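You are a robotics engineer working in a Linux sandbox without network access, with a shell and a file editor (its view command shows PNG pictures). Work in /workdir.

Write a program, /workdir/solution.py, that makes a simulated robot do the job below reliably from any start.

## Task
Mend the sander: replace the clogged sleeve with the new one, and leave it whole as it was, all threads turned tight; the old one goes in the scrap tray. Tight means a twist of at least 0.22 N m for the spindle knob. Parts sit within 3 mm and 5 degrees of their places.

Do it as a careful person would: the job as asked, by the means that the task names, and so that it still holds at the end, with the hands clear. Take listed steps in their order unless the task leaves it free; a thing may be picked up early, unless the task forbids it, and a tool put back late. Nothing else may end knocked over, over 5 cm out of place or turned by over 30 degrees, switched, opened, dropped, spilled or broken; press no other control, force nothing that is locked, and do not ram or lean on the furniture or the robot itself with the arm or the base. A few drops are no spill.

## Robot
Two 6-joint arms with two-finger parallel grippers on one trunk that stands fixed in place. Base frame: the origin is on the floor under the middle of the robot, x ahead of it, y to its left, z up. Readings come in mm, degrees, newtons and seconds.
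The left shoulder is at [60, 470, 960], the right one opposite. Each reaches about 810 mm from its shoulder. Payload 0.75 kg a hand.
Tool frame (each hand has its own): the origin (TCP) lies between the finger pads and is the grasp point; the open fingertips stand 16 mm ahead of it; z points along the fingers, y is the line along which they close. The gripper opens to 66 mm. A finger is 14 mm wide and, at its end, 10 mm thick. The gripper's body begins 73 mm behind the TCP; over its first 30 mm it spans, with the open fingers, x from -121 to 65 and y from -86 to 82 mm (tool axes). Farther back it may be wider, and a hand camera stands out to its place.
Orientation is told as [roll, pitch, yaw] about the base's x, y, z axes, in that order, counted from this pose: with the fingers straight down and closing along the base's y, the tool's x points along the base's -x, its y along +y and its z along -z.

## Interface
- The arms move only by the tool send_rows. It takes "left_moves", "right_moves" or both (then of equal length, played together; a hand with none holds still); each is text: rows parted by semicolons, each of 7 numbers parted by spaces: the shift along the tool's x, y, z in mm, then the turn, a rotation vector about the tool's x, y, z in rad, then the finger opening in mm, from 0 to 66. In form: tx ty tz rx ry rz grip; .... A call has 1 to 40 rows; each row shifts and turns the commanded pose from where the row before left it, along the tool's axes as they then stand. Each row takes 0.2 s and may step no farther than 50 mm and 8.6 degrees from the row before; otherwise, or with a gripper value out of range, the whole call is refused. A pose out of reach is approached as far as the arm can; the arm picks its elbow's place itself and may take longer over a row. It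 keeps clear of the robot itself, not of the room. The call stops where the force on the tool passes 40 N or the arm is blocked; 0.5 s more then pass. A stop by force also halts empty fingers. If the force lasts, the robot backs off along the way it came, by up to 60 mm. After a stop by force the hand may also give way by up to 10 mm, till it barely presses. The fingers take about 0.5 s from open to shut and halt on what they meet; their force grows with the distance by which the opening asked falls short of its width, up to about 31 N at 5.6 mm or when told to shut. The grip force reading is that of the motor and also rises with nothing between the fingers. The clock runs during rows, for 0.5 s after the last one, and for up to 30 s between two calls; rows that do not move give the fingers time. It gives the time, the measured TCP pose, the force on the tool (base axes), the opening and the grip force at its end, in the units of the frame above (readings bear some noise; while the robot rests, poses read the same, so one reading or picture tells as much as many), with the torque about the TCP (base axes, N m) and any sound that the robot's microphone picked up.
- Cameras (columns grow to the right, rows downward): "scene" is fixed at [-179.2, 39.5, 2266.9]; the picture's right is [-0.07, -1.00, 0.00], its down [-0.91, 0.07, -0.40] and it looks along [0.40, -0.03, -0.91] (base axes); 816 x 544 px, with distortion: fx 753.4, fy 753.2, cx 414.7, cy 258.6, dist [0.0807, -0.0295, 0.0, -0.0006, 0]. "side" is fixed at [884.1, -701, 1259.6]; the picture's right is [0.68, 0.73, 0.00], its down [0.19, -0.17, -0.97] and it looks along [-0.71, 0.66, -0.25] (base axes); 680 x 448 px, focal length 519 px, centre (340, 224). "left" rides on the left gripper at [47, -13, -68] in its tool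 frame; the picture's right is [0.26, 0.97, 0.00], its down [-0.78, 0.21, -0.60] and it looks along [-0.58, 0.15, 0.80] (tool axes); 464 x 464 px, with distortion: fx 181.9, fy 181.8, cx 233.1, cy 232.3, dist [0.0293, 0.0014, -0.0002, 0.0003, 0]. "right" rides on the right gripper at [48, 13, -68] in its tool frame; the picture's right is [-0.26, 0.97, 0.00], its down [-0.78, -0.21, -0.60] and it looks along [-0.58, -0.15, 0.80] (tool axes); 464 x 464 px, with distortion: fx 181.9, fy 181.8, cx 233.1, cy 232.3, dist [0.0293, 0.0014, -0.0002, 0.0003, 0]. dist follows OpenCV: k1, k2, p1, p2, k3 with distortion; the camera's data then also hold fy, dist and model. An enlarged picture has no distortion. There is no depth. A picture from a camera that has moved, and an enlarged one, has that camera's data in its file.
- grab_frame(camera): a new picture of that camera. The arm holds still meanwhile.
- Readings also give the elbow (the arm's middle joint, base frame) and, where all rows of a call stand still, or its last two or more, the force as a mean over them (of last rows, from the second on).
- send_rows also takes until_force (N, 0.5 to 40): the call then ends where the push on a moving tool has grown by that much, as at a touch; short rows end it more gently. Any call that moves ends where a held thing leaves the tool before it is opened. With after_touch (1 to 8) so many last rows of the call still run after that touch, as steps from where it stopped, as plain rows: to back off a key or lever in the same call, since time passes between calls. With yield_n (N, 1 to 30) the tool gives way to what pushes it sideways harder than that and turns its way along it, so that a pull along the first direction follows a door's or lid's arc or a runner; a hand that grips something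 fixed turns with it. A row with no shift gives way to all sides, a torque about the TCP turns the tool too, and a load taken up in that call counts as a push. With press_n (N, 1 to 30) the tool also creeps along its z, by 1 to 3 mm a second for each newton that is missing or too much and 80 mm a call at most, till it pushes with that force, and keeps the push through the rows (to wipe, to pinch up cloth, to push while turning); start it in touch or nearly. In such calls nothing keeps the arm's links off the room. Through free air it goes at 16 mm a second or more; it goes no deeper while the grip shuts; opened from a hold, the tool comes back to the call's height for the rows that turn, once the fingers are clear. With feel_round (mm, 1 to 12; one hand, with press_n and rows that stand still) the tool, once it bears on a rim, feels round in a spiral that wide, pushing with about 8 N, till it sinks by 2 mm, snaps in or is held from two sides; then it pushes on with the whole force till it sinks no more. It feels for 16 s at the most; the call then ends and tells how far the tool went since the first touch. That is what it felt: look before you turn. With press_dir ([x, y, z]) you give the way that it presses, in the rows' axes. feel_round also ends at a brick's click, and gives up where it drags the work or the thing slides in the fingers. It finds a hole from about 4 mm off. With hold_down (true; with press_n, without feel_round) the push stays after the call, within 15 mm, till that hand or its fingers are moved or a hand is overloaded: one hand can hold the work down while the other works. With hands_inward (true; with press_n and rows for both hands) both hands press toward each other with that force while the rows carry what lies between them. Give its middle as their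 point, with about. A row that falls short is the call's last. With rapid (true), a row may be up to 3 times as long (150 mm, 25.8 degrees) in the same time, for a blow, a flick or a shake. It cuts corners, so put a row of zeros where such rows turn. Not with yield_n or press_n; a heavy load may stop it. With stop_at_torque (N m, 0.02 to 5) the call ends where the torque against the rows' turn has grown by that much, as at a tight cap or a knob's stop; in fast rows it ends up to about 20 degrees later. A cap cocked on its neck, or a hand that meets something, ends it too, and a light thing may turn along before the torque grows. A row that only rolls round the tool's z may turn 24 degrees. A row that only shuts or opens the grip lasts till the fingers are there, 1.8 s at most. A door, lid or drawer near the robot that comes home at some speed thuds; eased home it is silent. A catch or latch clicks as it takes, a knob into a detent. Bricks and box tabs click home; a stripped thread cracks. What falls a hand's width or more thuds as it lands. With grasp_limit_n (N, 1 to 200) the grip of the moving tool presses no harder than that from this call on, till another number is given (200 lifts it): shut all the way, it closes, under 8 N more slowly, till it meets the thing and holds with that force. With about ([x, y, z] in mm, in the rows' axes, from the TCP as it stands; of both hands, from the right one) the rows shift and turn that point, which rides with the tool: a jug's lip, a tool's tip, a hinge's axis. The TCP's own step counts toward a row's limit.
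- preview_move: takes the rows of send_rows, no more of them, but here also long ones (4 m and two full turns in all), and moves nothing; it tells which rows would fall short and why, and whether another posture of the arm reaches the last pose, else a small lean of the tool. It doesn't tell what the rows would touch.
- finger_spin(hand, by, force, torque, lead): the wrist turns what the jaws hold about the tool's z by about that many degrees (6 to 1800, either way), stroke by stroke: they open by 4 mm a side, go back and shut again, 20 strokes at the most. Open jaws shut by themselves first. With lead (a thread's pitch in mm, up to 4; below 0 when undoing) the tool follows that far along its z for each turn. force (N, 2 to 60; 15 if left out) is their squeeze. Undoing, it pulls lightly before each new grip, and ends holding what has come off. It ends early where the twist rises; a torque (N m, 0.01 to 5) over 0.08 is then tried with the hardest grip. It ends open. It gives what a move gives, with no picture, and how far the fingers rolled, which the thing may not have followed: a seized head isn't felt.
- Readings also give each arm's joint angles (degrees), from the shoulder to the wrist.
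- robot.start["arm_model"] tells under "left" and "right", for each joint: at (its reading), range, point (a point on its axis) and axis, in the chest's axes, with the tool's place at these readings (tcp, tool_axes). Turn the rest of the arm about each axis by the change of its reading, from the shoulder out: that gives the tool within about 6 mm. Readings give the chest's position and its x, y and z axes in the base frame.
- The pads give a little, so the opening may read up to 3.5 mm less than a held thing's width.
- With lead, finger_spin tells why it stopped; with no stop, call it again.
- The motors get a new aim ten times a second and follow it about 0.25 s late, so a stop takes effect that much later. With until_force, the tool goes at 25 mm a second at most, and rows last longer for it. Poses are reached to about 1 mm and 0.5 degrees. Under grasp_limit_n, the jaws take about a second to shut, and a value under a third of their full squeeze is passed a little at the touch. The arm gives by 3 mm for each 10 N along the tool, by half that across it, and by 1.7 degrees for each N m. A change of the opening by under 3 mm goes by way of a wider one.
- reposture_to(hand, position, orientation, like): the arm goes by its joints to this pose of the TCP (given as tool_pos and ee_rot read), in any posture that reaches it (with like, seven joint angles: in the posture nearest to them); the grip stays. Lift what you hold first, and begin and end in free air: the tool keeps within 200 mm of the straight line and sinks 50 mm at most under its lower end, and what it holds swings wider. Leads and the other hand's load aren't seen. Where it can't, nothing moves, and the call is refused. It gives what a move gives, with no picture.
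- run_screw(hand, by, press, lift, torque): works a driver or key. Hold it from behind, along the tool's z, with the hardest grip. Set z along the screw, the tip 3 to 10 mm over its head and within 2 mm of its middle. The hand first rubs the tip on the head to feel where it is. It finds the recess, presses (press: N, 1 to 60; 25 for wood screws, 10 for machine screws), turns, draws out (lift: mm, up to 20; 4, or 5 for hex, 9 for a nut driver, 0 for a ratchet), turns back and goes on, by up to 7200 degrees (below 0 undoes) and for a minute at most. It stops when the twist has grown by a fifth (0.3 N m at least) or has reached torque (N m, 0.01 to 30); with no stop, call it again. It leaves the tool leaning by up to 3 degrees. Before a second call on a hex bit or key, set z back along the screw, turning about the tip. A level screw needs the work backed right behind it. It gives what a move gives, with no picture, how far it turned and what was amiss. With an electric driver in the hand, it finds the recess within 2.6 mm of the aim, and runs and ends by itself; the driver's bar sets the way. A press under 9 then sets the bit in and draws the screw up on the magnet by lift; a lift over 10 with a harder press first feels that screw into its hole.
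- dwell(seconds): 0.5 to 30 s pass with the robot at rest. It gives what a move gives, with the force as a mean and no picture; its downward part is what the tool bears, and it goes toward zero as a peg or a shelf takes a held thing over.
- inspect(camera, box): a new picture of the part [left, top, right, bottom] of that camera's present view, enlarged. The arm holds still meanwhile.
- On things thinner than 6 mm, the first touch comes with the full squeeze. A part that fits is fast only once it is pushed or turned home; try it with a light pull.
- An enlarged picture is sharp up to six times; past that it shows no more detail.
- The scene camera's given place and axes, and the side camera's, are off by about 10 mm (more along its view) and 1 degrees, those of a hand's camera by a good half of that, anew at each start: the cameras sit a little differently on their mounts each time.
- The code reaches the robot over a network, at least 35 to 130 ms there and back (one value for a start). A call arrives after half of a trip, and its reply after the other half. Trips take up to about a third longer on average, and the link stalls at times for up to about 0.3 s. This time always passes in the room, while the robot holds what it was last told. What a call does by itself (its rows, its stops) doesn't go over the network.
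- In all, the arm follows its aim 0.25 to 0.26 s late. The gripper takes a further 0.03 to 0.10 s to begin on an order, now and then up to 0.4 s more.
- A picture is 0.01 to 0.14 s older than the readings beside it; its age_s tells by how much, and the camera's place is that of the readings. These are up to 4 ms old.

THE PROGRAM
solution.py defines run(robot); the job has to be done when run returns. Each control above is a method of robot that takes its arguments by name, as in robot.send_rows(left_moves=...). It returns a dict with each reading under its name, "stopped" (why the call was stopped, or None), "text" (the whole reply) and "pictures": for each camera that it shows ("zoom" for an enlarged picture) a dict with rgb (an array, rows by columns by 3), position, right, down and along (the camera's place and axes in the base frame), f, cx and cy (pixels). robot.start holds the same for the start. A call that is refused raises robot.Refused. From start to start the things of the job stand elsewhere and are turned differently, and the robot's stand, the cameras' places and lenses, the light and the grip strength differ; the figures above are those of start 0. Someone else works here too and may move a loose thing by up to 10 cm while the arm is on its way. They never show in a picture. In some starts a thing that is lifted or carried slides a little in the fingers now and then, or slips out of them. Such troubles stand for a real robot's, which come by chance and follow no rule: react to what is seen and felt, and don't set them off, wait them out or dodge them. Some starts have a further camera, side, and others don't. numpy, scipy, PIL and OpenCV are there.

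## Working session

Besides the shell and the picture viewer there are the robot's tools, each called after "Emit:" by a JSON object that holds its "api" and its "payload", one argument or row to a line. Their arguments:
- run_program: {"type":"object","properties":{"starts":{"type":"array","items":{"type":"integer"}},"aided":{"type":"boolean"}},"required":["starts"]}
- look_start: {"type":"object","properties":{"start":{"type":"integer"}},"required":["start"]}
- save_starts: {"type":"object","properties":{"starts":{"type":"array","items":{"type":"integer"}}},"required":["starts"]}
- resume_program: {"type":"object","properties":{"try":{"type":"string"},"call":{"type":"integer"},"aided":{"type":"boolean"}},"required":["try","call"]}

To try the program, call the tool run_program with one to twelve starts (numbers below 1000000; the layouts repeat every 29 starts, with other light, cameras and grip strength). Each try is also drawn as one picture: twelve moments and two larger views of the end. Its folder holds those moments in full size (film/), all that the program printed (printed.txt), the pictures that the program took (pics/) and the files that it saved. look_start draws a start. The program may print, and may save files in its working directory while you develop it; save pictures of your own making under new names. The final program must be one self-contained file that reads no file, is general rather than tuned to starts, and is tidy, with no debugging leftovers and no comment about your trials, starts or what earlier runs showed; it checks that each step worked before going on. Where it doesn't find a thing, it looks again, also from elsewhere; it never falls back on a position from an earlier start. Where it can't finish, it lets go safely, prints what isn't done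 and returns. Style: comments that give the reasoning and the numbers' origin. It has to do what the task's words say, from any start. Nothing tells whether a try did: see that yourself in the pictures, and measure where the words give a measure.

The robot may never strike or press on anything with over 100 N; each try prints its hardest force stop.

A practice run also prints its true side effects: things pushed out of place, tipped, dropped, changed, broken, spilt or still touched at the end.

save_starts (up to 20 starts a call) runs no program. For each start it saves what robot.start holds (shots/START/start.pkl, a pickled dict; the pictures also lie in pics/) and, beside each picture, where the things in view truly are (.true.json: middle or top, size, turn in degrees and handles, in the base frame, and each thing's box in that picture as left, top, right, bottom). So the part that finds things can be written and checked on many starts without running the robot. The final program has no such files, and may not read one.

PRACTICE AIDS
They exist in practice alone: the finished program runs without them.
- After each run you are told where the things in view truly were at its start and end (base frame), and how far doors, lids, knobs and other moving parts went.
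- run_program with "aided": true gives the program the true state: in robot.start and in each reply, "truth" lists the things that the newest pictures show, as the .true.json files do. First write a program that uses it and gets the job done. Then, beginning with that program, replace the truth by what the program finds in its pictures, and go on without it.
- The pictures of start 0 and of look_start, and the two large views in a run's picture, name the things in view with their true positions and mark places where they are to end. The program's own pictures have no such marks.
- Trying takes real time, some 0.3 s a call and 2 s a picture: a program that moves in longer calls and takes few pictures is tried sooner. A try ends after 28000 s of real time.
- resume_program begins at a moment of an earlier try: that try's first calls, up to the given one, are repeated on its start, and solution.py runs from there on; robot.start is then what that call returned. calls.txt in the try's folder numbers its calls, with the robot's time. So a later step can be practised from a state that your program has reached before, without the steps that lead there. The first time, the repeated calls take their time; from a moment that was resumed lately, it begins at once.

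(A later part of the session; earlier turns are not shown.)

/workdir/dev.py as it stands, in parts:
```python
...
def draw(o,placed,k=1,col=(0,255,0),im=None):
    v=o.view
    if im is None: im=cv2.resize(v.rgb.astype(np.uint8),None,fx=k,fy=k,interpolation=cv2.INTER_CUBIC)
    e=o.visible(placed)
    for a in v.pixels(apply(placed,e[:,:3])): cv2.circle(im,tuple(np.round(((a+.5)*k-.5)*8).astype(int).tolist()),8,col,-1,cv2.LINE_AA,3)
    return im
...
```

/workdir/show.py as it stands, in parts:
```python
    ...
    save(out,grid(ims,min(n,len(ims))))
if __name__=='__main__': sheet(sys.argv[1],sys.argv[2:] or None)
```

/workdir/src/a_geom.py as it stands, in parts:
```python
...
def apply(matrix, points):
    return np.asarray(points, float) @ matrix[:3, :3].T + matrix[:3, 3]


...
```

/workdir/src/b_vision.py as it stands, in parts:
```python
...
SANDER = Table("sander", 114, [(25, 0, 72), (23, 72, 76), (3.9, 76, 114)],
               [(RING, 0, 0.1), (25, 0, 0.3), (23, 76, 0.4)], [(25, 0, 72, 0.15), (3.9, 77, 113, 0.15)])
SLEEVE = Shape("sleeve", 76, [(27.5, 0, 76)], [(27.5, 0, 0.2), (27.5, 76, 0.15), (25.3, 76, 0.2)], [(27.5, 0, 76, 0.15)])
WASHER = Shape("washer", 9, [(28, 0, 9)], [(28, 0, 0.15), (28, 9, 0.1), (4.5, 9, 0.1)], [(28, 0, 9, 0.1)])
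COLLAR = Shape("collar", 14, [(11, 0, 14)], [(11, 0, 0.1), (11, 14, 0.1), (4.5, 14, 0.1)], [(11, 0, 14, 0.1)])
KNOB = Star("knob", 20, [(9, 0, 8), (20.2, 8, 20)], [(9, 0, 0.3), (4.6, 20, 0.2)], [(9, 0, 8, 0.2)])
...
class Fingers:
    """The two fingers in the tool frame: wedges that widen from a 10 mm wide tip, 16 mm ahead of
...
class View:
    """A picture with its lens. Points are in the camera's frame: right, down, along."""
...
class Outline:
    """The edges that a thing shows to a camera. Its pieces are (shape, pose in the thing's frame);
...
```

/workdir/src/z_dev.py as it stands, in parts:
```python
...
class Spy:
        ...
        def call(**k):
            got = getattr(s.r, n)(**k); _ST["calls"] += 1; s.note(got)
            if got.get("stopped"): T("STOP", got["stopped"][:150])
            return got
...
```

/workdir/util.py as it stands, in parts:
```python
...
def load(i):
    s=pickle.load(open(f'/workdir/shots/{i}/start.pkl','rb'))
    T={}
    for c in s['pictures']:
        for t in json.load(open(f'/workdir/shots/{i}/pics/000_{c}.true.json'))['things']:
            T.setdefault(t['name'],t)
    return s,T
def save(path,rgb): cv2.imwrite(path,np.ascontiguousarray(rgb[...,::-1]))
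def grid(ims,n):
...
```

```bash
cd /workdir && cat src/z_dev.py src/m1.py build.py dev.py util.py; ls runs | tail -5; ls runs/016_start0
```

```text
# ================================================================ development hooks
import pickle, time as _time, sys as _sys, traceback as _tb, base64 as _b64
np.set_printoptions(suppress=True, linewidth=200, precision=2)
_F = open("trace.txt", "w"); _FITS = []; _ST = dict(calls=0, time=0, truth={}, depth=0)
def T(*a): print("%5.1f #%d" % (_ST["time"], _ST["calls"]), "  " * _ST["depth"], *a, file=_F, flush=True)
def f1(v, n=1): return "[" + ",".join("%.*f" % (n, x) for x in np.ravel(v)) + "]"
class Spy:
    def __init__(s, r):
        s.r = r; s.start = r.start; s.Refused = r.Refused; s.note(r.start)
    def note(s, got):
        _ST["time"] = got.get("time", _ST["time"])
        for t in got.get("truth") or []: _ST["truth"][t["name"]] = t
    def __getattr__(s, n):
        def call(**k):
            got = getattr(s.r, n)(**k); _ST["calls"] += 1; s.note(got)
            if got.get("stopped"): T("STOP", got["stopped"][:150])
            return got
        return call
_vi = View.__init__
def _v(s, pic): _vi(s, pic); s.pic = pic
View.__init__ = _v
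def _rec(name):
    f = getattr(Outline, name)
    def g(s, *a, **k):
        out = f(s, *a, **k)
        _FITS.append(dict(call=_ST["calls"], pic=s.view.pic, pieces=[(getattr(h, "name", None) or h.gap, p) for h, p in s.pieces], blockers=[(getattr(h, "name", None) or h.gap, p) for h, p in s.blockers], expected=a[0], out=out))
        d = step_of(inv(a[0]) @ out[0]); _ST["fit"] = "%.2f/%d d%s%s" % (out[1], out[2], f1(d[:3]), f1(deg(d[3:])))
        return out
    setattr(Outline, name, g)
_rec("fit")
def _tr(name):
    t = _ST["truth"].get({"washer": "drum washer", "collar": "spacer collar", "knob": "spindle knob"}.get(name, name)); s = _ST["truth"].get("spindle sander")
    if not t or not s: return ""
    W = pose([*s["centre"][:2], 966], about_z(rad(s["yaw"] + 90))); p = apply(inv(W), t["centre"]); p[2] = (t["foot_top_z"][0] - 966) if t["tilt"] < 2 else p[2] - t["size"][2] / 2
    return "TRUE%s y%d t%s" % (f1(p, 0), (t["yaw"] - s["yaw"] - 90) % 72, t["tilt"])
def _pp(p): return "%s %s y%d l%.1f %s" % (p.name, f1(p.place), deg(yaw_of(p.pose)) % 72, lean(p.pose), _tr(p.name))
def _as(a): return "tip%s gap %.1f F%s tw%.2f q%s" % (f1(apply(a.tool, TIP)), a.gap, f1(a.force, 0), a.twist, f1(deg(a.joints), 0))
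def _wrap(cls, name, after=None, before=False):
    if not hasattr(cls, name): return
    f = getattr(cls, name)
    def g(s, *a, **k):
        if before: T(name.upper(), *[x.name for x in a if isinstance(x, Part)], *[x.hand for x in a if isinstance(x, Arm)])
        c0 = _ST["calls"]; _ST["depth"] += before; _ST["fit"] = ""
        try: out = f(s, *a, **k)
        finally: _ST["depth"] -= before
        if after: T(name, after(s, out, _ST["calls"] - c0, *a))
        return out
    setattr(cls, name, g)
_wrap(Job, "sight", lambda s, o, n, arm, *a: "%s %s patch%s" % (o, _ST["fit"], f1(arm.patch[:3])))
_wrap(Job, "spot", lambda s, o, n, arm, v, p, *a: "%s %s %s" % (o, _ST["fit"], _pp(p)))
_wrap(Job, "check_grasp", lambda s, o, n, arm, *a: "%s %s %s" % (o, _ST["fit"], _pp(arm.held)))
_wrap(Arm, "settle", lambda s, o, n, g, w=0, p=TIP, *a: "%s n=%d %s %s" % (o, n, f1(s.miss(g, p)), _as(s)))
_wrap(Arm, "grip", lambda s, o, n, *a: _as(s))
_wrap(Job, "stroke", lambda s, o, n, *a: "%.0f %s" % (o, _as(s.left)))
_wrap(Job, "sink", lambda s, o, n, arm, *a: "n=%d at%s %s" % (n, f1((arm.tool @ arm.grasp)[:3, 3]), _as(arm)))
_wrap(Job, "rise", lambda s, o, n, arm, *a: "n=%d %s" % (n, _as(arm)))
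_wrap(Job, "take_bearings", lambda s, o, n, arm, *a: "mount%s zero%s" % (f1(arm.mount[:3, 3]), f1(deg(arm.zero))))
for _n in "pick put_down thread_on unscrew tighten".split(): _wrap(Job, _n, None, True)
def _state(job):
    def enc(o):
        if isinstance(o, Part): return ("P", job.parts.index(o))
        return o
    return dict(parts=[{k: v for k, v in p.__dict__.items() if k != "shape"} for p in job.parts], job={k: v for k, v in job.__dict__.items() if isinstance(v, (np.ndarray, float, int, str))},
                arms=[{k: enc(v) for k, v in a.__dict__.items() if k not in ("robot", "lens")} | {"lens": {k: v for k, v in a.lens.__dict__.items() if k in ("size", "focal", "centre", "dist")}} for a in (job.left, job.right)])
_CK = {}
def checkpoint(job, name):
    _CK[name] = (_ST["calls"], pickle.dumps(_state(job))); T("CHECKPOINT", name, "zero", f1(deg(job.left.zero)), f1(deg(job.right.zero)))
def restore(robot, blob):
    st = pickle.loads(_b64.b64decode(blob)); job = Job.__new__(Job); job.robot = robot; job.__dict__.update(st["job"]); job.parts = []
    for d, sh in zip(st["parts"], (SLEEVE, WASHER, COLLAR, KNOB, SLEEVE)):
        p = Part.__new__(Part); p.__dict__.update(d); p.shape = sh; job.parts.append(p)
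    job.old, job.washer, job.collar, job.knob, job.new = job.parts; arms = []
    for d in st["arms"]:
        a = Arm.__new__(Arm); a.__dict__.update(d); a.robot = robot; a.lens = View.__new__(View); a.lens.__dict__.update(d["lens"])
        if a.held: a.held = job.parts[a.held[1]]
        arms.append(a)
    job.left, job.right = arms
    return job
def finish():
    for f in _FITS:
        if "rgb" in f["pic"] and "png" not in f["pic"]: f["pic"]["png"] = cv2.imencode(".png", f["pic"]["rgb"])[1]
    for f in _FITS: f["pic"].pop("rgb", None)
    pickle.dump(_FITS, open("fits.pkl", "wb")); pickle.dump(_CK, open("ck.pkl", "wb"))
RESUME = None
def run(robot):
    robot=Spy(robot);tt=_ST['truth']
    if RESUME: job=restore(robot,RESUME[2]);_ST['calls']=RESUME[1]
    else:
        s=tt['spindle sander'];job=Job(robot,pose([*s['centre'][:2],966],about_z(rad(s['yaw']+90))),np.array(tt['new sleeve']['centre'])-38*UP,tt['tray']['top'])
    L=job.left
    def back(p): job.pick(L,p);job.thread_on(L)
    steps=[('bear',lambda:job.take_bearings(L,60,190,15)),('unscrew',job.unscrew),('pk',lambda:job.park(job.knob)),('pc',lambda:job.park(job.collar)),('pw',lambda:job.park(job.washer)),('ps',lambda:job.park(job.old)),
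      ('bs',lambda:back(job.old)),('bw',lambda:back(job.washer)),('bc',lambda:back(job.collar)),('bk',lambda:back(job.knob)),('tight',job.tighten)]
    go=not RESUME
    try:
        for n,f in steps:
            go=go or n==RESUME[0]
            if go: checkpoint(job,n);f()
        print('done')
    except Exception: print(_tb.format_exc()[-700:])
    finish()
import sys,pickle,base64,glob
# build.py main [run checkpoint]
src=''.join(open(f).read() for f in sorted(glob.glob('src/[a-e]_*.py')))
if sys.argv[1]!='final':
    src+=open('src/z_dev.py').read()
    if len(sys.argv)>2:
        run=glob.glob('runs/'+sys.argv[2]+'*')[0];c,b=pickle.load(open(run+'/ck.pkl','rb'))[sys.argv[3]];src+='RESUME=%r\n'%((sys.argv[3],c,base64.b64encode(b).decode()),);print('resume',run,'call',c)
    src+=open(f'src/{sys.argv[1]}.py').read()
open('solution.py','w').write(src);compile(src,'s','exec')
import sys,glob,time
from util import *
for f in ('a_geom','b_vision'): exec(open(f'/workdir/src/{f}.py').read())
np.set_printoptions(suppress=True,linewidth=170,precision=2)
def draw(o,placed,k=1,col=(0,255,0),im=None):
    v=o.view
    if im is None: im=cv2.resize(v.rgb.astype(np.uint8),None,fx=k,fy=k,interpolation=cv2.INTER_CUBIC)
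    e=o.visible(placed)
    for a in v.pixels(apply(placed,e[:,:3])): cv2.circle(im,tuple(np.round(((a+.5)*k-.5)*8).astype(int).tolist()),8,col,-1,cv2.LINE_AA,3)
    return im
def fkq(q,h='left'):
    q=rad(q);s=-1 if h=='left' else 1
    R=about_z(s*q[0])@about_y(q[1]);p=np.array([60,-s*470,960.])+R@[59.55,0,300]
    R=R@about_y(q[3]);p=p+R@[0,0,300];R=R@about_z(s*q[4])@about_y(q[5])@about_z(s*q[6])
    return pose(p+R@[0,0,199.7],R)
def log(r): return pickle.load(open(f'/workdir/runs/{r}/log.pkl','rb'))
import pickle, numpy as np, json, cv2, os
def load(i):
    s=pickle.load(open(f'/workdir/shots/{i}/start.pkl','rb'))
    T={}
    for c in s['pictures']:
        for t in json.load(open(f'/workdir/shots/{i}/pics/000_{c}.true.json'))['things']:
            T.setdefault(t['name'],t)
    return s,T
def save(path,rgb): cv2.imwrite(path,np.ascontiguousarray(rgb[...,::-1]))
def grid(ims,n):
    h=max(i.shape[0] for i in ims); w=max(i.shape[1] for i in ims)
    rows=(len(ims)+n-1)//n
    out=np.zeros((rows*h,n*w,3),np.uint8)
    for k,i in enumerate(ims):
        if i.ndim==2: i=np.dstack([i]*3)
        out[(k//n)*h:(k//n)*h+i.shape[0],(k%n)*w:(k%n)*w+i.shape[1]]=i
    return out
013_start0
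014_start1
014_start4
015_start4
016_start0
calls.txt
ck.pkl
film
film.png
fits.pkl
pics
printed.txt
solution.py
trace.txt
```

```bash
cd /workdir && cut -c1-210 runs/016_start0/trace.txt | head -230
```

```text
  0.0 #0  CHECKPOINT bear zero [0.0,0.0,0.0,0.0,0.0,0.0] [0.0,0.0,0.0,0.0,0.0,0.0]
  3.1 #1  settle True n=1 [4.0,2.2,0.9] tip[-48.8,41.2,187.8] gap 66.0 F[-2,2,-1] tw-0.01 q[-48,-3,73,0,96,-0]
  3.1 #2  sight True 0.92/274 d[0.4,-0.0,0.9][-1.7,-2.9,3.8] patch[0.4,0.2,-1.1]
  3.1 #2  take_bearings mount[45.1,-16.4,-62.9] zero[-0.0,0.3,0.5,0.1,1.1,0.9]
  3.1 #2  CHECKPOINT unscrew zero [-0.0,0.3,0.5,0.1,1.1,0.9] [0.0,0.0,0.0,0.0,0.0,0.0]
  3.1 #2  UNSCREW
  3.1 #2    settle True n=0 [0.0,0.0,0.0] tip[-48.3,50.0,185.6] gap 66.0 F[-2,2,-1] tw-0.01 q[-48,-3,73,0,96,-0]
  6.2 #3    settle True n=1 [1.6,3.0,0.6] tip[0.6,-1.5,139.0] gap 66.0 F[-2,2,-2] tw-0.00 q[-49,6,72,2,84,-3]
  6.2 #3    settle True n=0 [1.6,3.0,0.6] tip[0.6,-1.5,139.0] gap 66.0 F[-2,2,-2] tw-0.00 q[-49,6,72,2,84,-3]
  7.2 #4    grip tip[1.2,-2.1,139.0] gap 55.9 F[-1,2,-1] tw0.01 q[-49,6,72,2,84,-3]
  7.2 #5    sight True 0.88/202 d[-0.8,-0.6,0.6][-0.0,0.3,-0.7] patch[0.2,0.2,0.0]
  7.2 #6    spot True 0.83/83 d[1.5,-0.8,-2.8][-0.5,-0.1,-18.7] knob [1.5,-0.8,97.2] y53 l0.5 TRUE[0,0,100] y54 t0
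  9.7 #8    settle True n=2 [1.1,0.9,0.5] tip[-1.1,0.2,114.3] gap 55.9 F[-2,3,-2] tw0.01 q[-49,9,72,1,86,-2]
  9.7 #9    sight True 0.91/213 d[-0.8,0.4,0.1][0.1,-0.0,0.0] patch[0.4,0.1,-0.1]
  9.7 #10    spot True 0.89/86 d[0.1,-0.0,0.4][-0.3,-0.5,0.1] knob [1.6,-0.8,97.6] y53 l0.6 TRUE[0,0,100] y54 t0
 11.3 #11    settle True n=1 [1.3,1.4,0.3] tip[-1.3,2.0,95.0] gap 55.9 F[-4,2,-1] tw0.01 q[-49,16,66,1,95,-2]
 11.3 #12    sight True 0.90/190 d[0.1,0.7,-0.5][0.2,0.0,-0.1] patch[0.1,-0.1,0.1]
 11.3 #13    spot True 0.92/89 d[-0.2,0.3,0.3][0.0,-0.6,0.5] knob [1.5,-0.5,97.9] y53 l0.7 TRUE[0,0,100] y54 t0
 18.0 #18    settle True n=4 [0.2,2.3,0.5] tip[3.3,-0.1,91.6] gap 55.9 F[2,-2,-0] tw-0.01 q[-49,16,66,1,95,137]
 19.1 #19    grip tip[3.3,-0.1,91.6] gap 37.9 F[2,-3,-0] tw0.01 q[-49,16,66,1,95,136]
 22.3 #20    stroke -287 tip[0.2,-3.8,92.3] gap 37.9 F[3,-3,-0] tw-0.02 q[-49,16,66,1,95,-151]
 23.3 #21    grip tip[0.8,-3.7,92.3] gap 53.9 F[2,-3,0] tw0.01 q[-49,16,66,1,95,-151]
 23.3 #22    sight True 0.93/197 d[-1.4,-0.7,-0.2][-0.5,0.5,-0.0] patch[0.3,-0.1,0.2]
 23.3 #23    spot True 0.91/87 d[-2.1,-2.4,0.9][-0.0,0.5,0.3] knob [-0.9,1.6,98.8] y53 l0.5 TRUE[0,0,101] y54 t0
 27.1 #24    settle True n=0 [0.4,2.3,0.9] tip[3.8,0.3,92.5] gap 53.9 F[1,-2,1] tw0.01 q[-49,16,67,1,95,136]
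 28.6 #25    grip tip[2.8,-0.3,92.5] gap 38.0 F[1,-3,-0] tw0.02 q[-49,16,67,1,95,136]
 31.9 #26    stroke -287 tip[1.6,-2.5,93.5] gap 38.0 F[2,-0,0] tw0.04 q[-49,16,66,1,95,-151]
 32.9 #27    grip tip[0.9,-1.8,95.3] gap 53.7 F[-1,2,-2] tw0.04 q[-49,15,66,1,96,-152]
 32.9 #28    sight True 0.92/194 d[0.6,0.5,0.3][-0.0,-0.1,0.1] patch[0.1,-0.5,-0.0]
 32.9 #29    spot True 0.94/91 d[-0.1,0.0,0.9][-0.5,0.0,-0.5] knob [-0.8,1.6,99.6] y52 l0.5 TRUE[0,0,102] y53 t0
 36.7 #30    settle True n=0 [0.6,0.9,0.7] tip[2.9,0.1,96.6] gap 53.7 F[-0,-0,-0] tw0.04 q[-49,15,66,1,96,137]
 37.8 #31    grip tip[2.3,-0.9,97.1] gap 37.5 F[1,-2,-0] tw0.00 q[-49,15,66,1,96,138]
 41.0 #32    stroke -287 tip[0.8,-3.4,97.8] gap 37.5 F[-1,-0,2] tw0.04 q[-49,15,66,1,96,-150]
 42.0 #33    grip tip[0.6,-3.2,97.3] gap 53.7 F[0,-1,1] tw-0.01 q[-49,15,66,1,96,-150]
 42.0 #34    sight True 0.87/185 d[-0.7,-0.6,-0.3][-0.3,0.2,-0.1] patch[0.3,-0.5,0.1]
 42.0 #35    spot True 0.88/85 d[-0.2,0.3,0.8][-0.6,-0.5,-0.4] knob [-0.9,1.3,100.4] y51 l0.8 TRUE[0,0,103] y51 t0
 46.0 #36    settle True n=0 [0.1,0.4,1.0] tip[3.6,-0.1,96.1] gap 53.7 F[1,-2,0] tw-0.01 q[-49,15,66,1,95,139]
 47.5 #37    grip tip[3.3,-0.4,96.1] gap 37.7 F[-0,0,-1] tw0.01 q[-49,15,66,1,95,139]
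 50.8 #38    stroke -287 tip[1.2,-3.4,96.8] gap 37.7 F[0,-0,1] tw0.01 q[-49,15,66,1,95,-148]
 51.8 #39    grip tip[1.2,-3.4,96.8] gap 53.8 F[2,-2,1] tw0.02 q[-49,15,66,1,95,-149]
 51.8 #40    sight True 0.86/186 d[0.4,-0.0,-0.2][-0.2,-0.1,0.2] patch[0.1,-0.7,0.2]
 51.8 #41    spot True 0.90/86 d[-0.8,-0.5,2.0][0.7,-0.3,-1.1] knob [-1.0,0.3,102.4] y49 l0.8 TRUE[0,0,104] y50 t0
 55.7 #42    settle True n=0 [0.9,2.5,1.2] tip[2.7,0.1,95.9] gap 53.8 F[1,-1,1] tw-0.01 q[-49,15,66,1,95,140]
 56.8 #43    grip tip[2.5,-1.3,95.9] gap 37.9 F[1,-3,1] tw-0.01 q[-49,15,66,1,95,140]
 60.0 #44    stroke -287 tip[1.0,-2.8,96.6] gap 37.9 F[0,0,-1] tw0.04 q[-49,15,66,1,95,-147]
 61.0 #45    grip tip[1.0,-3.3,97.2] gap 53.4 F[2,-1,1] tw0.02 q[-49,15,66,1,95,-148]
 61.0 #46    sight True 0.86/187 d[0.4,-0.1,0.3][-0.0,-0.1,0.2] patch[-0.1,-0.7,0.1]
 61.0 #47    spot True 0.76/74 d[1.0,-0.7,2.2][0.6,0.1,-1.2] knob [-0.3,-0.7,104.6] y47 l0.6 TRUE[0,0,105] y48 t0
 69.7 #52    settle True n=4 [1.0,1.8,0.3] tip[3.9,-1.3,98.8] gap 53.4 F[1,0,1] tw-0.00 q[-48,15,66,-0,96,143]
 70.7 #53    grip tip[3.1,-1.1,98.3] gap 37.6 F[2,-2,7] tw-0.01 q[-48,15,66,0,96,143]
 74.0 #54    stroke -287 tip[0.8,-4.4,99.8] gap 37.5 F[-0,1,5] tw0.04 q[-48,15,65,0,96,-145]
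 75.0 #55    grip tip[0.1,-5.3,99.8] gap 53.9 F[1,0,0] tw0.00 q[-48,15,65,-0,96,-145]
 75.0 #56    sight True 0.89/192 d[-0.2,-0.2,-0.0][0.1,0.0,-0.3] patch[0.1,-0.5,0.1]
 75.0 #57    spot True 0.90/87 d[-1.4,-0.5,-0.4][-0.4,0.6,0.0] knob [-0.7,0.7,104.1] y47 l0.7 TRUE[0,0,106] y47 t0
 80.4 #60    settle True n=2 [1.5,0.3,0.3] tip[2.2,-1.3,99.9] gap 53.9 F[-2,2,-2] tw-0.00 q[-48,16,65,-0,96,144]
 82.0 #61    grip tip[1.9,-1.1,99.9] gap 37.8 F[-2,2,0] tw-0.02 q[-48,16,65,-0,96,144]
 85.2 #62    stroke -287 tip[0.5,-2.7,101.4] gap 37.5 F[-4,5,0] tw0.01 q[-48,16,65,0,97,-144]
 86.2 #63    grip tip[0.9,-3.0,101.2] gap 53.8 F[-2,2,-2] tw0.02 q[-48,16,65,0,97,-144]
 86.2 #64    sight True 0.89/196 d[0.1,0.6,-0.4][0.2,0.1,0.1] patch[-0.1,-0.5,0.3]
 86.2 #65    spot True 0.84/81 d[-0.0,-1.0,-0.1][-0.5,0.1,-0.7] knob [-0.8,1.7,104.0] y45 l0.5 TRUE[0,0,107] y46 t0
 90.1 #66    settle True n=0 [1.4,2.1,0.7] tip[4.7,-1.0,102.1] gap 53.8 F[-1,1,-1] tw-0.02 q[-48,16,64,0,96,144]
 91.6 #67    grip tip[4.2,-1.6,102.1] gap 37.5 F[1,-1,4] tw-0.01 q[-48,16,64,0,96,145]
 94.8 #68    stroke -287 tip[0.2,-5.4,102.9] gap 37.5 F[0,0,2] tw-0.00 q[-48,16,64,-0,96,-142]
 95.9 #69    grip tip[0.2,-4.4,102.9] gap 53.6 F[-2,2,-0] tw0.02 q[-48,16,64,-0,96,-143]
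 95.9 #70    sight True 0.86/188 d[0.3,0.3,0.3][-0.1,0.0,-0.0] patch[-0.3,-0.9,0.1]
 95.9 #71    spot True 0.91/88 d[-0.3,1.0,1.0][-0.1,-0.4,-0.8] knob [-1.6,1.0,104.9] y44 l0.4 TRUE[-1,-0,107] y44 t0
101.3 #73    settle True n=1 [1.3,2.6,0.4] tip[4.7,-0.8,103.6] gap 53.6 F[1,-2,1] tw0.02 q[-48,16,64,-0,96,147]
102.8 #74    grip tip[3.9,-1.6,103.6] gap 37.4 F[0,-1,4] tw-0.04 q[-48,16,64,-0,96,147]
106.1 #75    stroke -288 tip[-0.3,-5.2,103.6] gap 37.4 F[-1,1,-1] tw-0.01 q[-48,16,64,-0,97,-141]
107.9 #76    grip tip[1.5,-2.7,103.6] gap 53.5 F[-1,-0,1] tw-0.03 q[-48,16,64,-0,97,-141]
107.9 #77    sight True 0.85/188 d[-0.5,-0.3,-0.2][-0.1,-0.0,-0.0] patch[0.1,-0.8,0.2]
107.9 #78    spot True 0.92/90 d[0.1,-0.4,0.4][0.9,-0.1,-0.7] knob [-1.2,0.8,105.3] y43 l1.0 TRUE[-1,-0,107] y43 t0
112.6 #80    settle True n=1 [1.0,0.6,0.2] tip[4.3,-0.3,100.7] gap 53.5 F[2,-3,1] tw0.02 q[-48,16,65,-0,96,148]
114.1 #81    grip tip[3.5,-1.7,100.7] gap 37.9 F[1,-1,1] tw-0.03 q[-48,16,65,-0,96,148]
117.3 #82    stroke -288 tip[0.6,-5.0,100.7] gap 37.9 F[1,-2,4] tw0.04 q[-48,16,65,-0,96,-140]
118.4 #83    grip tip[0.4,-5.2,100.7] gap 54.1 F[-0,-1,-0] tw0.01 q[-48,16,65,-0,96,-140]
118.4 #84    sight True 0.89/199 d[0.4,-0.2,0.5][0.1,0.0,0.1] patch[-0.2,-0.6,-0.0]
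118.4 #85    spot True 0.90/87 d[0.3,0.4,-0.0][0.3,0.7,-1.7] knob [-0.8,1.0,105.3] y40 l0.7 TRUE[0,0,107] y41 t0
122.1 #86    settle True n=0 [0.8,1.1,0.5] tip[2.5,-0.5,100.2] gap 54.1 F[-0,1,-2] tw0.04 q[-48,16,65,-0,96,149]
123.7 #87    grip tip[1.7,-1.3,100.2] gap 38.0 F[-0,-1,-0] tw0.02 q[-48,16,65,-0,96,149]
126.9 #88    stroke -287 tip[0.1,-3.2,101.0] gap 38.0 F[-1,1,-0] tw-0.02 q[-48,16,65,-0,96,-138]
127.9 #89    grip tip[0.3,-3.3,100.0] gap 54.1 F[1,0,-0] tw0.02 q[-48,16,65,-0,96,-138]
127.9 #90    sight True 0.86/188 d[-0.6,0.5,-0.1][0.1,0.0,-0.0] patch[0.2,-0.9,0.0]
127.9 #91    spot True 0.94/91 d[0.2,0.4,0.2][-0.4,0.6,1.2] knob [-0.4,0.7,105.5] y41 l0.7 TRUE[0,0,107] y41 t0
132.7 #94    settle True n=2 [0.5,0.5,0.2] tip[-0.5,0.0,136.0] gap 54.1 F[3,-2,2] tw0.02 q[-48,5,74,-0,83,-1]
132.7 #94  CHECKPOINT pk zero [-0.0,0.2,0.3,-0.8,2.7,1.4] [0.0,0.0,0.0,0.0,0.0,0.0]
132.7 #94  PICK knob left
133.8 #95    settle True n=1 [0.9,0.2,0.4] tip[-0.9,1.4,147.3] gap 54.1 F[2,-3,2] tw-0.02 q[-47,0,80,-3,76,6]
134.6 #96    grip tip[-0.6,2.1,146.7] gap 57.9 F[3,-3,2] tw-0.03 q[-47,0,80,-3,76,7]
134.6 #97    sight True 0.93/220 d[1.1,0.3,-0.2][0.1,-0.2,0.1] patch[-0.3,-0.7,0.2]
134.6 #98    spot True 0.98/95 d[2.3,3.2,-1.0][0.2,-0.1,-0.3] knob [2.2,-2.3,104.5] y40 l0.2 TRUE[0,0,107] y41 t0
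138.6 #101    settle True n=3 [1.4,0.7,0.2] tip[0.9,-2.9,129.2] gap 57.9 F[-1,2,-1] tw-0.02 q[-47,0,83,-3,72,7]
138.6 #102    sight True 0.91/228 d[0.3,-0.5,0.9][-0.1,-0.2,-0.0] patch[-0.2,-0.6,-0.4]
138.6 #103    spot True 0.98/92 d[-0.1,-0.1,0.4][0.4,-0.2,-0.1] knob [2.1,-2.1,104.9] y40 l0.4 TRUE[0,0,107] y41 t0
144.3 #109    settle True n=6 [1.4,0.1,0.3] tip[1.1,-3.1,114.8] gap 57.9 F[0,-1,-1] tw-0.02 q[-47,0,85,-3,69,8]
150.3 #115    settle True n=6 [0.6,1.2,0.1] tip[2.7,-2.4,109.7] gap 57.9 F[-1,2,-1] tw0.00 q[-47,0,86,-3,68,8]
151.8 #116    grip tip[2.7,-3.4,108.8] gap 37.7 F[-2,2,1] tw0.00 q[-47,0,86,-3,68,8]
153.9 #118    rise n=2 tip[2.9,-3.3,127.9] gap 37.7 F[-1,2,-2] tw-0.01 q[-47,0,83,-3,72,8]
153.9 #119    sight True 0.90/287 d[-0.2,-0.2,-0.4][0.0,0.1,0.0] patch[-0.3,-0.4,-0.1]
153.9 #120    check_grasp True 0.94/88 d[0.2,0.6,0.4][0.2,-0.5,0.6] knob [2.8,-2.2,124.8] y41 l1.3 TRUE[0,0,127] y42 t0
153.9 #120  PUT_DOWN left
153.9 #120    settle True n=0 [0.0,3.2,0.0] tip[2.9,-3.1,128.3] gap 37.7 F[-1,2,-2] tw-0.01 q[-47,0,83,-3,72,8]
156.6 #122    settle True n=2 [1.7,0.6,0.3] tip[13.5,71.4,132.1] gap 37.7 F[2,-2,2] tw0.01 q[-37,-5,88,-4,74,13]
160.8 #125    settle True n=3 [0.5,1.2,0.3] tip[15.1,70.5,18.3] gap 37.7 F[-2,2,-2] tw-0.01 q[-37,-3,108,-6,52,16]
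160.8 #126    sight True 0.95/84 d[-0.3,0.2,-0.3][0.7,0.4,0.3] patch[-0.0,-0.0,-0.4]
160.8 #127    check_grasp True 0.96/92 d[-0.0,-0.2,0.1][-0.1,0.2,0.6] knob [15.3,71.4,14.4] y46 l0.5 TRUE[12,73,17] y47 t1
163.7 #129    settle True n=2 [1.9,1.4,0.5] tip[13.7,70.1,9.0] gap 37.7 F[1,0,-0] tw-0.02 q[-38,-3,109,-5,51,14]
170.5 #135    sink n=6 at[16.1,70.6,-2.5] tip[16.5,69.6,0.9] gap 37.7 F[-2,-0,13] tw-0.02 q[-37,-2,110,-5,48,15]
171.5 #136    grip tip[20.9,74.8,1.1] gap 56.3 F[3,1,14] tw-0.17 q[-37,-2,110,-5,48,14]
176.7 #141    rise n=5 tip[22.7,75.0,37.8] gap 56.5 F[1,-1,-1] tw0.03 q[-36,-4,106,-4,54,14]
176.7 #142    sight True 0.98/122 d[0.5,-1.1,-0.4][-0.3,-0.1,-0.6] patch[-0.2,0.1,0.1]
176.7 #143    spot True 0.92/93 d[-0.3,-1.5,-0.4][-0.0,0.2,0.9] knob [14.7,71.0,-2.8] y47 l0.2 TRUE[12,72,0] y47 t0
176.7 #143  CHECKPOINT pc zero [0.0,0.1,0.7,-0.7,2.4,1.9] [0.0,0.0,0.0,0.0,0.0,0.0]
176.7 #143  PICK collar left
178.7 #144    settle True n=1 [1.5,0.7,0.3] tip[20.3,76.9,127.3] gap 56.5 F[1,-0,-1] tw-0.03 q[-37,-6,90,-3,71,12]
181.1 #146    settle True n=2 [0.7,1.6,0.4] tip[-0.7,0.1,129.6] gap 56.5 F[-0,2,-1] tw0.01 q[-49,-0,83,0,72,-2]
182.7 #147    settle True n=1 [2.7,1.0,0.3] tip[2.2,-1.6,123.0] gap 56.5 F[-1,1,-0] tw-0.02 q[-49,0,84,1,71,-2]
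184.5 #148    grip tip[1.2,-1.7,122.7] gap 39.7 F[-1,0,-1] tw-0.01 q[-49,0,84,1,71,-2]
184.5 #149    sight True 0.88/293 d[0.3,-0.2,0.2][-0.3,-0.2,0.1] patch[0.1,-0.4,-0.1]
184.5 #150    spot True 0.97/37 d[-0.1,-0.1,-0.1][0.4,0.1,4.1] collar [-0.1,-0.1,85.9] y4 l0.4 TRUE[0,0,86] y55 t0
186.7 #152    settle True n=2 [0.9,0.2,0.3] tip[-1.0,-0.3,103.7] gap 39.7 F[3,-3,1] tw0.00 q[-49,-1,89,0,66,-2]
186.7 #153    sight True 0.82/275 d[-0.2,-0.0,0.3][-0.1,-0.1,0.1] patch[0.3,-0.4,-0.4]
186.7 #154    spot True 0.79/48 d[0.2,-0.1,0.2][0.3,-0.1,4.9] collar [0.1,-0.2,86.1] y9 l0.4 TRUE[0,0,86] y55 t0
188.8 #156    settle True n=2 [1.4,1.4,0.2] tip[0.7,1.0,95.0] gap 39.7 F[1,-2,1] tw0.01 q[-48,-1,91,0,65,-2]
191.3 #158    settle True n=2 [1.2,0.1,0.2] tip[-0.9,0.4,89.5] gap 39.7 F[1,-1,1] tw0.00 q[-48,-1,92,0,64,-2]
192.3 #159    grip tip[-0.2,0.1,89.2] gap 20.7 F[1,-1,3] tw-0.01 q[-49,-1,92,1,64,-2]
195.6 #162    rise n=3 tip[-0.9,-1.4,128.6] gap 20.7 F[-2,3,-2] tw0.03 q[-49,-0,84,1,71,-2]
195.6 #163    sight True 0.90/258 d[0.1,0.1,-0.4][0.0,0.0,0.0] patch[0.1,-0.4,0.0]
195.6 #164    check_grasp True 0.97/58 d[0.4,-0.3,-0.6][-0.1,0.1,0.0] collar [-0.4,-2.0,125.2] y8 l0.3 TRUE[-1,-1,126] y55 t0
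195.6 #164  PUT_DOWN left
195.6 #164    settle True n=0 [0.0,2.8,0.0] tip[-1.1,-1.5,128.9] gap 20.7 F[-2,3,-2] tw0.03 q[-49,-0,84,1,71,-2]
197.3 #165    settle True n=1 [3.6,3.3,0.4] tip[-70.4,-2.1,128.4] gap 20.7 F[2,-3,1] tw0.01 q[-56,-10,94,2,70,-7]
201.5 #168    settle True n=3 [0.7,0.7,0.1] tip[-72.0,0.5,20.4] gap 20.7 F[-1,2,-2] tw-0.04 q[-57,-8,114,3,49,-8]
201.5 #169    sight True 0.89/141 d[-0.5,1.4,0.5][0.1,0.1,-0.2] patch[-0.1,-0.9,-0.5]
201.5 #170    check_grasp True 0.92/55 d[0.1,-0.0,-0.0][-0.1,-0.2,0.0] collar [-70.7,-1.9,16.1] y5 l0.4 TRUE[-70,-2,16] y51 t0
204.4 #172    settle True n=2 [2.0,0.4,0.1] tip[-73.2,-1.3,10.3] gap 20.7 F[0,-2,1] tw0.02 q[-57,-8,115,3,48,-7]
209.4 #177    sink n=5 at[-71.2,-1.2,-0.9] tip[-72.0,-0.5,2.8] gap 20.7 F[-2,3,8] tw0.00 q[-56,-8,116,3,45,-7]
210.4 #178    grip tip[-71.1,-0.5,1.3] gap 37.9 F[-1,1,8] tw0.02 q[-56,-8,116,3,45,-7]
214.5 #182    rise n=4 tip[-71.2,-2.2,32.3] gap 37.9 F[0,-1,-2] tw0.02 q[-57,-9,112,3,51,-7]
214.5 #183    sight True 0.91/200 d[-0.2,-0.2,-0.1][-0.0,-0.1,0.1] patch[0.1,-0.8,-0.4]
214.5 #184    spot True 1.00/80 d[0.8,-0.1,-0.1][0.2,-0.0,-0.3] collar [-70.3,-1.2,-1.0] y5 l0.2 TRUE[-71,-1,0] y51 t0
214.5 #184  CHECKPOINT pw zero [0.0,0.2,0.1,-0.8,2.9,2.4] [0.0,0.0,0.0,0.0,0.0,0.0]
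214.5 #184  PICK washer left
216.5 #185    settle True n=1 [0.7,3.3,0.2] tip[-70.9,-1.2,124.7] gap 37.9 F[-0,0,-1] tw-0.04 q[-56,-11,96,2,68,-6]
219.3 #187    settle True n=2 [1.6,2.4,0.6] tip[0.0,-1.6,130.4] gap 37.9 F[0,-1,1] tw0.01 q[-49,-0,83,0,71,-2]
220.1 #188    settle True n=1 [1.5,1.5,0.3] tip[1.4,-0.5,109.5] gap 37.9 F[1,0,1] tw-0.00 q[-49,-0,87,1,68,-3]
221.9 #189    grip tip[0.9,-0.0,108.2] gap 65.8 F[-0,1,-1] tw-0.04 q[-49,-0,88,1,68,-3]
221.9 #190    sight True 0.89/256 d[0.4,-0.6,-0.2][-0.1,-0.0,0.0] patch[-0.1,-0.3,-0.2]
221.9 #191    spot True 0.90/86 d[-0.1,0.1,0.1][0.2,-0.1,4.0] washer [-0.1,0.1,77.1] y4 l0.2 TRUE[-0,1,77] y55 t0
224.1 #193    settle True n=2 [0.6,1.5,0.5] tip[-0.2,0.7,88.6] gap 65.8 F[1,-1,1] tw0.01 q[-49,-0,91,1,64,-2]
224.1 #194    sight True 0.88/254 d[-0.7,0.1,-0.2][-0.0,0.0,0.1] patch[0.5,-0.4,-0.1]
224.1 #195    spot False 0.47/46 d[-0.5,0.1,0.1][-0.0,-1.3,2.8] washer [-0.1,0.1,77.1] y4 l0.2 TRUE[-0,1,77] y55 t0
227.3 #198    settle True n=3 [0.7,2.5,0.4] tip[-0.7,-0.2,81.7] gap 65.8 F[0,0,-2] tw-0.00 q[-49,-1,93,1,63,-2]
233.4 #205    settle True n=7 [1.1,0.9,0.6] tip[0.5,1.0,81.1] gap 65.8 F[-1,1,-1] tw-0.02 q[-49,-1,93,1,62,-3]
234.9 #206    grip tip[-0.3,0.1,81.1] gap 53.3 F[-3,2,3] tw-0.05 q[-49,-1,93,1,62,-3]
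239.3 #210    rise n=4 tip[0.2,-0.2,132.9] gap 53.3 F[-2,2,-2] tw0.05 q[-49,-1,83,1,72,-3]
239.3 #211    sight True 0.89/240 d[0.5,0.3,-0.5][0.1,-0.0,0.0] patch[-0.0,-0.5,0.4]
239.3 #212    check_grasp True 0.96/93 d[1.0,-0.9,-0.3][0.2,0.0,-1.4] washer [0.9,-1.3,129.2] y2 l0.4 TRUE[0,-1,129] y59 t0
239.3 #212  PUT_DOWN left
239.3 #212    settle True n=0 [0.0,0.0,0.0] tip[-0.3,-0.4,133.4] gap 53.3 F[-2,2,-2] tw0.05 q[-49,-1,83,1,72,-3]
241.2 #213    settle True n=1 [4.7,0.8,0.5] tip[-60.4,59.2,133.0] gap 53.3 F[1,-2,0] tw0.02 q[-46,-16,100,-2,72,3]
245.4 #216    settle True n=3 [1.6,1.1,0.2] tip[-63.4,61.4,19.1] gap 53.3 F[-1,2,-2] tw0.00 q[-46,-15,121,-2,49,5]
245.4 #217    sight True 0.80/248 d[0.3,0.9,-0.5][0.6,-0.0,0.3] patch[-0.1,-0.5,0.2]
245.4 #218    check_grasp True 0.98/95 d[0.0,-0.0,-0.0][-0.0,-0.1,0.0] washer [-62.2,60.0,14.9] y70 l0.4 TRUE[-63,60,15] y55 t0
248.5 #220    settle True n=2 [0.4,1.0,0.2] tip[-63.4,63.2,10.2] gap 53.3 F[0,-0,0] tw-0.03 q[-46,-15,122,-2,48,4]
253.7 #225    sink n=5 at[-61.0,60.7,-0.0] tip[-62.1,61.7,4.2] gap 53.3 F[-3,2,16] tw-0.08 q[-46,-15,123,-2,46,5]
254.5 #226    grip tip[-62.0,63.5,1.7] gap 65.6 F[-1,3,15] tw-0.12 q[-46,-14,123,-2,46,4]
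259.4 #230    rise n=4 tip[-63.7,64.2,26.6] gap 65.7 F[1,-0,-2] tw-0.02 q[-46,-16,120,-2,51,5]
259.4 #231    sight True 0.83/291 d[0.5,-1.3,-0.5][-0.1,0.0,0.3] patch[-0.2,0.5,0.7]
259.4 #232    spot True 0.96/108 d[-0.3,1.0,0.1][-0.2,-0.1,-1.1] washer [-61.3,61.7,0.1] y69 l0.2 TRUE[-62,60,0] y55 t0
259.4 #232  CHECKPOINT ps zero [-0.0,0.4,0.0,-0.8,2.8,2.3] [0.0,0.0,0.0,0.0,0.0,0.0]
259.4 #232  PICK clogged sleeve left
261.7 #233    settle True n=1 [1.0,1.1,0.5] tip[-63.0,65.3,129.1] gap 65.7 F[1,-1,-2] tw0.01 q[-46,-17,102,-1,70,3]
264.7 #235    settle True n=2 [0.9,2.8,0.7] tip[0.9,-0.3,130.8] gap 65.7 F[1,-1,1] tw0.00 q[-49,-0,83,1,71,-3]
265.7 #236    settle True n=1 [1.7,1.8,0.6] tip[-0.4,1.6,96.2] gap 65.7 F[1,-1,1] tw-0.03 q[-49,-0,90,2,66,-3]
266.6 #237    grip tip[-0.7,1.9,95.6] gap 65.7 F[1,-1,1] tw-0.05 q[-49,-0,90,2,66,-3]
266.6 #238    sight True 0.84/292 d[-0.4,0.0,0.9][-0.4,-0.0,-0.5] patch[0.3,-0.3,-0.2]
266.6 #239    spot True 0.71/121 d[1.0,-0.3,-0.6][-0.0,-0.3,-13.5] clogged sleeve [1.0,-0.3,-0.6] y58 l0.3 TRUE[-0,1,0] y54 t0
268.0 #240    settle True n=1 [0.7,2.2,0.3] tip[1.1,0.3,77.2] gap 65.7 F[2,-1,2] tw0.01 q[-49,-0,93,1,62,-2]
268.0 #241    sight True 0.82/271 d[0.1,0.3,0.5][-0.0,0.1,-0.0] patch[0.1,-0.6,-0.7]
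268.0 #242    spot True 0.62/100 d[1.1,-0.5,-0.2][-0.4,-0.9,0.3] clogged sleeve [1.9,-1.1,-0.7] y58 l0.9 TRUE[-0,1,0] y54 t0
271.4 #245    settle True n=3 [0.3,0.5,0.1] tip[1.3,-0.3,48.8] gap 65.7 F[-2,3,-1] tw0.04 q[-48,0,98,1,57,-2]
279.7 #253    settle False n=8 [1.0,2.5,0.3] tip[2.2,-1.0,47.8] gap 65.7 F[1,-1,-0] tw-0.03 q[-48,0,98,1,56,-2]
281.2 #254    grip tip[2.1,-2.6,47.7] gap 53.7 F[2,-3,2] tw-0.06 q[-48,0,98,0,56,-2]
290.0 #261    rise n=7 tip[-0.8,0.1,179.5] gap 50.8 F[-1,2,-3] tw0.01 q[-48,0,74,0,79,-2]
290.0 #262    sight True 0.96/162 d[1.0,-0.6,0.1][0.6,0.7,-0.3] patch[-2.8,1.5,-0.8]
290.0 #263    check_grasp True 0.83/129 d[3.0,-1.5,-1.5][-0.5,-0.6,0.4] clogged sleeve [-0.1,0.7,129.7] y59 l4.0 TRUE[-3,3,132] y53 t2
290.0 #263  PUT_DOWN left
290.0 #263    settle True n=0 [0.0,0.0,0.0] tip[-4.0,2.5,179.4] gap 50.8 F[-1,2,-3] tw0.01 q[-48,0,74,0,79,-2]
292.0 #264    settle True n=1 [1.0,0.6,0.1] tip[-64.5,-63.8,178.4] gap 50.7 F[-1,3,-3] tw0.02 q[-62,5,66,4,86,-11]
294.5 #266    settle True n=2 [0.6,2.1,0.2] tip[-65.1,-65.0,63.7] gap 50.7 F[1,-4,1] tw-0.01 q[-62,2,92,4,63,-13]
294.5 #267    sight True 0.97/138 d[-3.7,2.0,-0.1][-0.4,-0.0,-0.2] patch[0.7,-0.9,-1.0]
294.5 #268    check_grasp True 0.80/124 d[0.0,-0.0,0.0][-0.0,-0.0,2.0] clogged sleeve [-59.9,-66.7,13.7] y58 l0.5 TRUE[-64,-65,17] y50 t2
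296.1 #269    settle True n=1 [1.4,1.2,0.2] tip[-63.9,-64.6,58.0] gap 50.7 F[1,-3,0] tw0.03 q[-62,1,94,4,61,-13]
301.2 #275    sink n=6 at[-63.5,-63.9,-2.1] tip[-64.8,-64.2,47.7] gap 50.7 F[-1,1,1] tw0.00 q[-62,1,96,4,59,-13]
303.0 #276    grip tip[-63.2,-63.8,46.8] gap 66.0 F[-1,1,-1] tw0.01 q[-62,2,96,4,59,-12]
307.6 #280    rise n=4 tip[-62.4,-62.8,93.7] gap 66.0 F[0,-0,-3] tw0.03 q[-62,1,88,4,68,-12]
307.6 #281    sight True 0.97/201 d[1.1,0.1,0.2][-0.2,0.2,0.4] patch[-0.9,-0.7,-1.4]
307.6 #282    spot False 0.35/63 d[-7.0,0.7,-0.9][-0.1,-0.7,1.4] clogged sleeve [-63.5,-63.9,-2.1] y58 l0.1 TRUE[-68,-62,0] y50 t0
```

```bash
cd /workdir && cat > fv.py <<'EOF'
# fv.py run call [call...] : draw fits
from dev import *
SH={s.name:s for s in (SANDER,SLEEVE,WASHER,COLLAR,KNOB)}
def shp(n): return SH.get(n) or (Fingers(n) if not isinstance(n,str) else globals()[n.upper()])
def fits(run):
    r=glob.glob('/workdir/runs/'+run+'*')[0]
    return pickle.load(open(r+'/fits.pkl','rb'))
def outl(f):
    p=dict(f['pic']);p['rgb']=cv2.imdecode(p['png'],1)
    return Outline(View(p),[(shp(n),a) for n,a in f['pieces']],[(shp(n),a) for n,a in f['blockers']])
if __name__=='__main__':
    F=fits(sys.argv[1]);ims=[]
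    for c in sys.argv[2:]:
        f=[f for f in F if f['call']==int(c)][-1];o=outl(f);k=480/o.view.size[0]
        im=draw(o,f['out'][0],k);cv2.putText(im,'%s %.2f/%d'%(c,f['out'][1],f['out'][2]),(5,15),0,.5,(255,255,0),1);ims.append(im)
    save('v/f.png',grid(ims,3))
EOF
python fv.py 016 239 242 263 268 282 195; python - <<'EOF'
import json
for t in json.load(open('/workdir/shots/0/pics/000_scene.true.json'))['things']: print(t)
EOF
```

```text
{'name': 'spindle sander', 'centre': [357.0, 145.0, 984.0], 'size': [200.0, 200.0, 192.0], 'yaw': -98.0, 'tilt': 0, 'foot_top_z': [888.0, 1080.0], 'box': [280, 238, 397, 345]}
{'name': 'new sleeve', 'centre': [510.0, -16.0, 926.0], 'size': [55.0, 55.0, 76.0], 'yaw': -87.0, 'tilt': 0, 'foot_top_z': [888.0, 964.0], 'box': [405, 198, 434, 240]}
{'name': 'drum washer', 'centre': [357.0, 145.0, 1047.0], 'size': [56.0, 56.0, 9.0], 'yaw': -98.0, 'tilt': 0, 'foot_top_z': [1043.0, 1052.0], 'box': [320, 257, 352, 287]}
{'name': 'spacer collar', 'centre': [357.0, 145.0, 1059.0], 'size': [22.0, 22.0, 14.0], 'yaw': -98.0, 'tilt': 0, 'foot_top_z': [1052.0, 1066.0]}
{'name': 'spindle knob', 'centre': [357.0, 145.0, 1076.0], 'size': [39.0, 37.0, 20.0], 'yaw': -98.0, 'tilt': 0, 'foot_top_z': [1066.0, 1086.0], 'box': [323, 253, 346, 275]}
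{'name': 'clogged sleeve', 'centre': [357.0, 145.0, 1004.0], 'size': [55.0, 55.0, 76.0], 'yaw': -98.0, 'tilt': 0, 'foot_top_z': [966.0, 1042.0], 'box': [322, 274, 355, 302]}
{'name': 'tray', 'top': [445.0, -232.0, 892.0], 'size': [124.0, 124.0], 'yaw': -83.0}
{'name': 'scrap tray', 'centre': [445.0, -232.0, 903.0], 'size': [130.0, 130.0, 30.0], 'yaw': -83.0, 'tilt': 0, 'foot_top_z': [888.0, 918.0], 'box': [492, 210, 571, 282]}
{'name': 'hand brush', 'centre': [590.0, -650.0, 939.0], 'size': [284.0, 36.0, 78.0], 'yaw': -85.0, 'tilt': 0, 'foot_top_z': [900.0, 978.0], 'handles': [[583.0, -566.0, 963.0]], 'box': [664, 138, 805, 166]}
```

View /workdir/v/f.png

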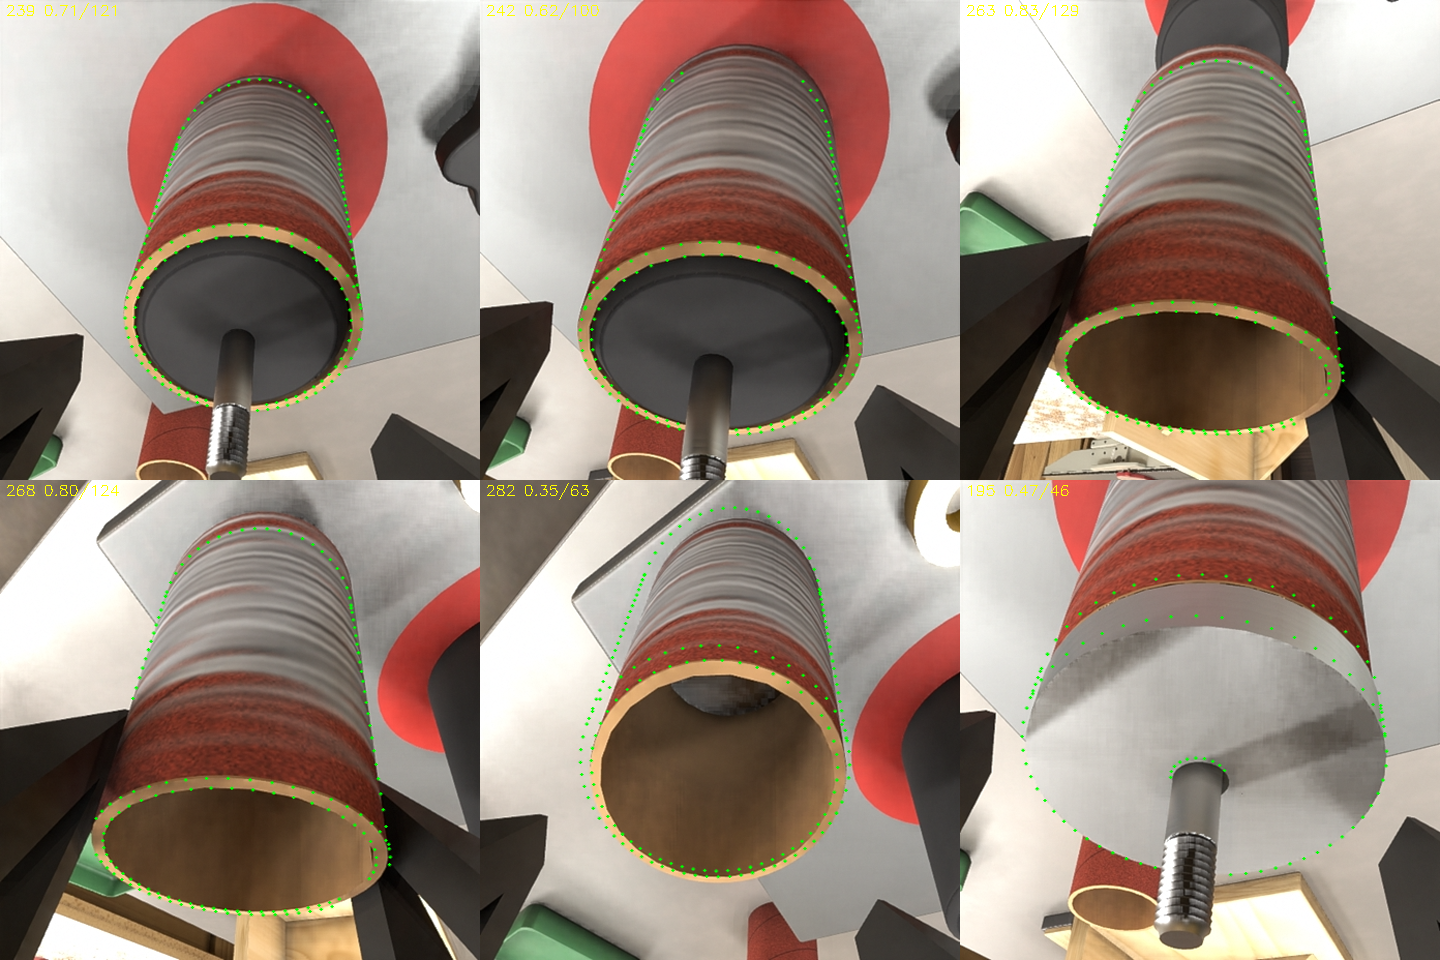

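```bash
cd /workdir && cat > /tmp/a.py <<'EOF'
import sys; sys.path.insert(0,'/workdir')
from fv import *
F=fits('016')
for f in F:
    if f['pieces'][0][0]!='sander' and f['call'] in (6,13,120,150,154,164,191,195,212,239,242,263,268,282):
        o=outl(f);c=apply(f['out'][0],[0,0,o.pieces[0][0].height])
        print(f['call'],f['pieces'][0][0],o.view.size,o.view.focal,'dist',c[2].round(),'px/mm',(o.view.focal[0]/c[2]).round(1))
EOF
python /tmp/a.py
```

```text
6 knob [464 464] [730. 730.] dist 103.0 px/mm 7.1
13 knob [464 464] [601. 601.] dist 74.0 px/mm 8.1
120 knob [464 464] [605.7 605.7] dist 80.0 px/mm 7.5
150 collar [464 464] [724.2 724.2] dist 100.0 px/mm 7.2
154 collar [464 464] [769.8 769.8] dist 92.0 px/mm 8.4
164 collar [464 464] [769.8 769.8] dist 85.0 px/mm 9.0
191 washer [464 464] [497. 497.] dist 102.0 px/mm 4.9
195 washer [464 464] [551.4 551.4] dist 91.0 px/mm 6.1
212 washer [464 464] [509.1 509.1] dist 89.0 px/mm 5.7
239 sleeve [464 464] [411.8 411.8] dist 102.0 px/mm 4.0
242 sleeve [464 464] [432.4 432.4] dist 91.0 px/mm 4.8
263 sleeve [464 464] [370.5 370.5] dist 76.0 px/mm 4.9
268 sleeve [464 464] [383.4 383.4] dist 76.0 px/mm 5.0
282 sleeve [464 464] [441. 441.] dist 96.0 px/mm 4.6
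```

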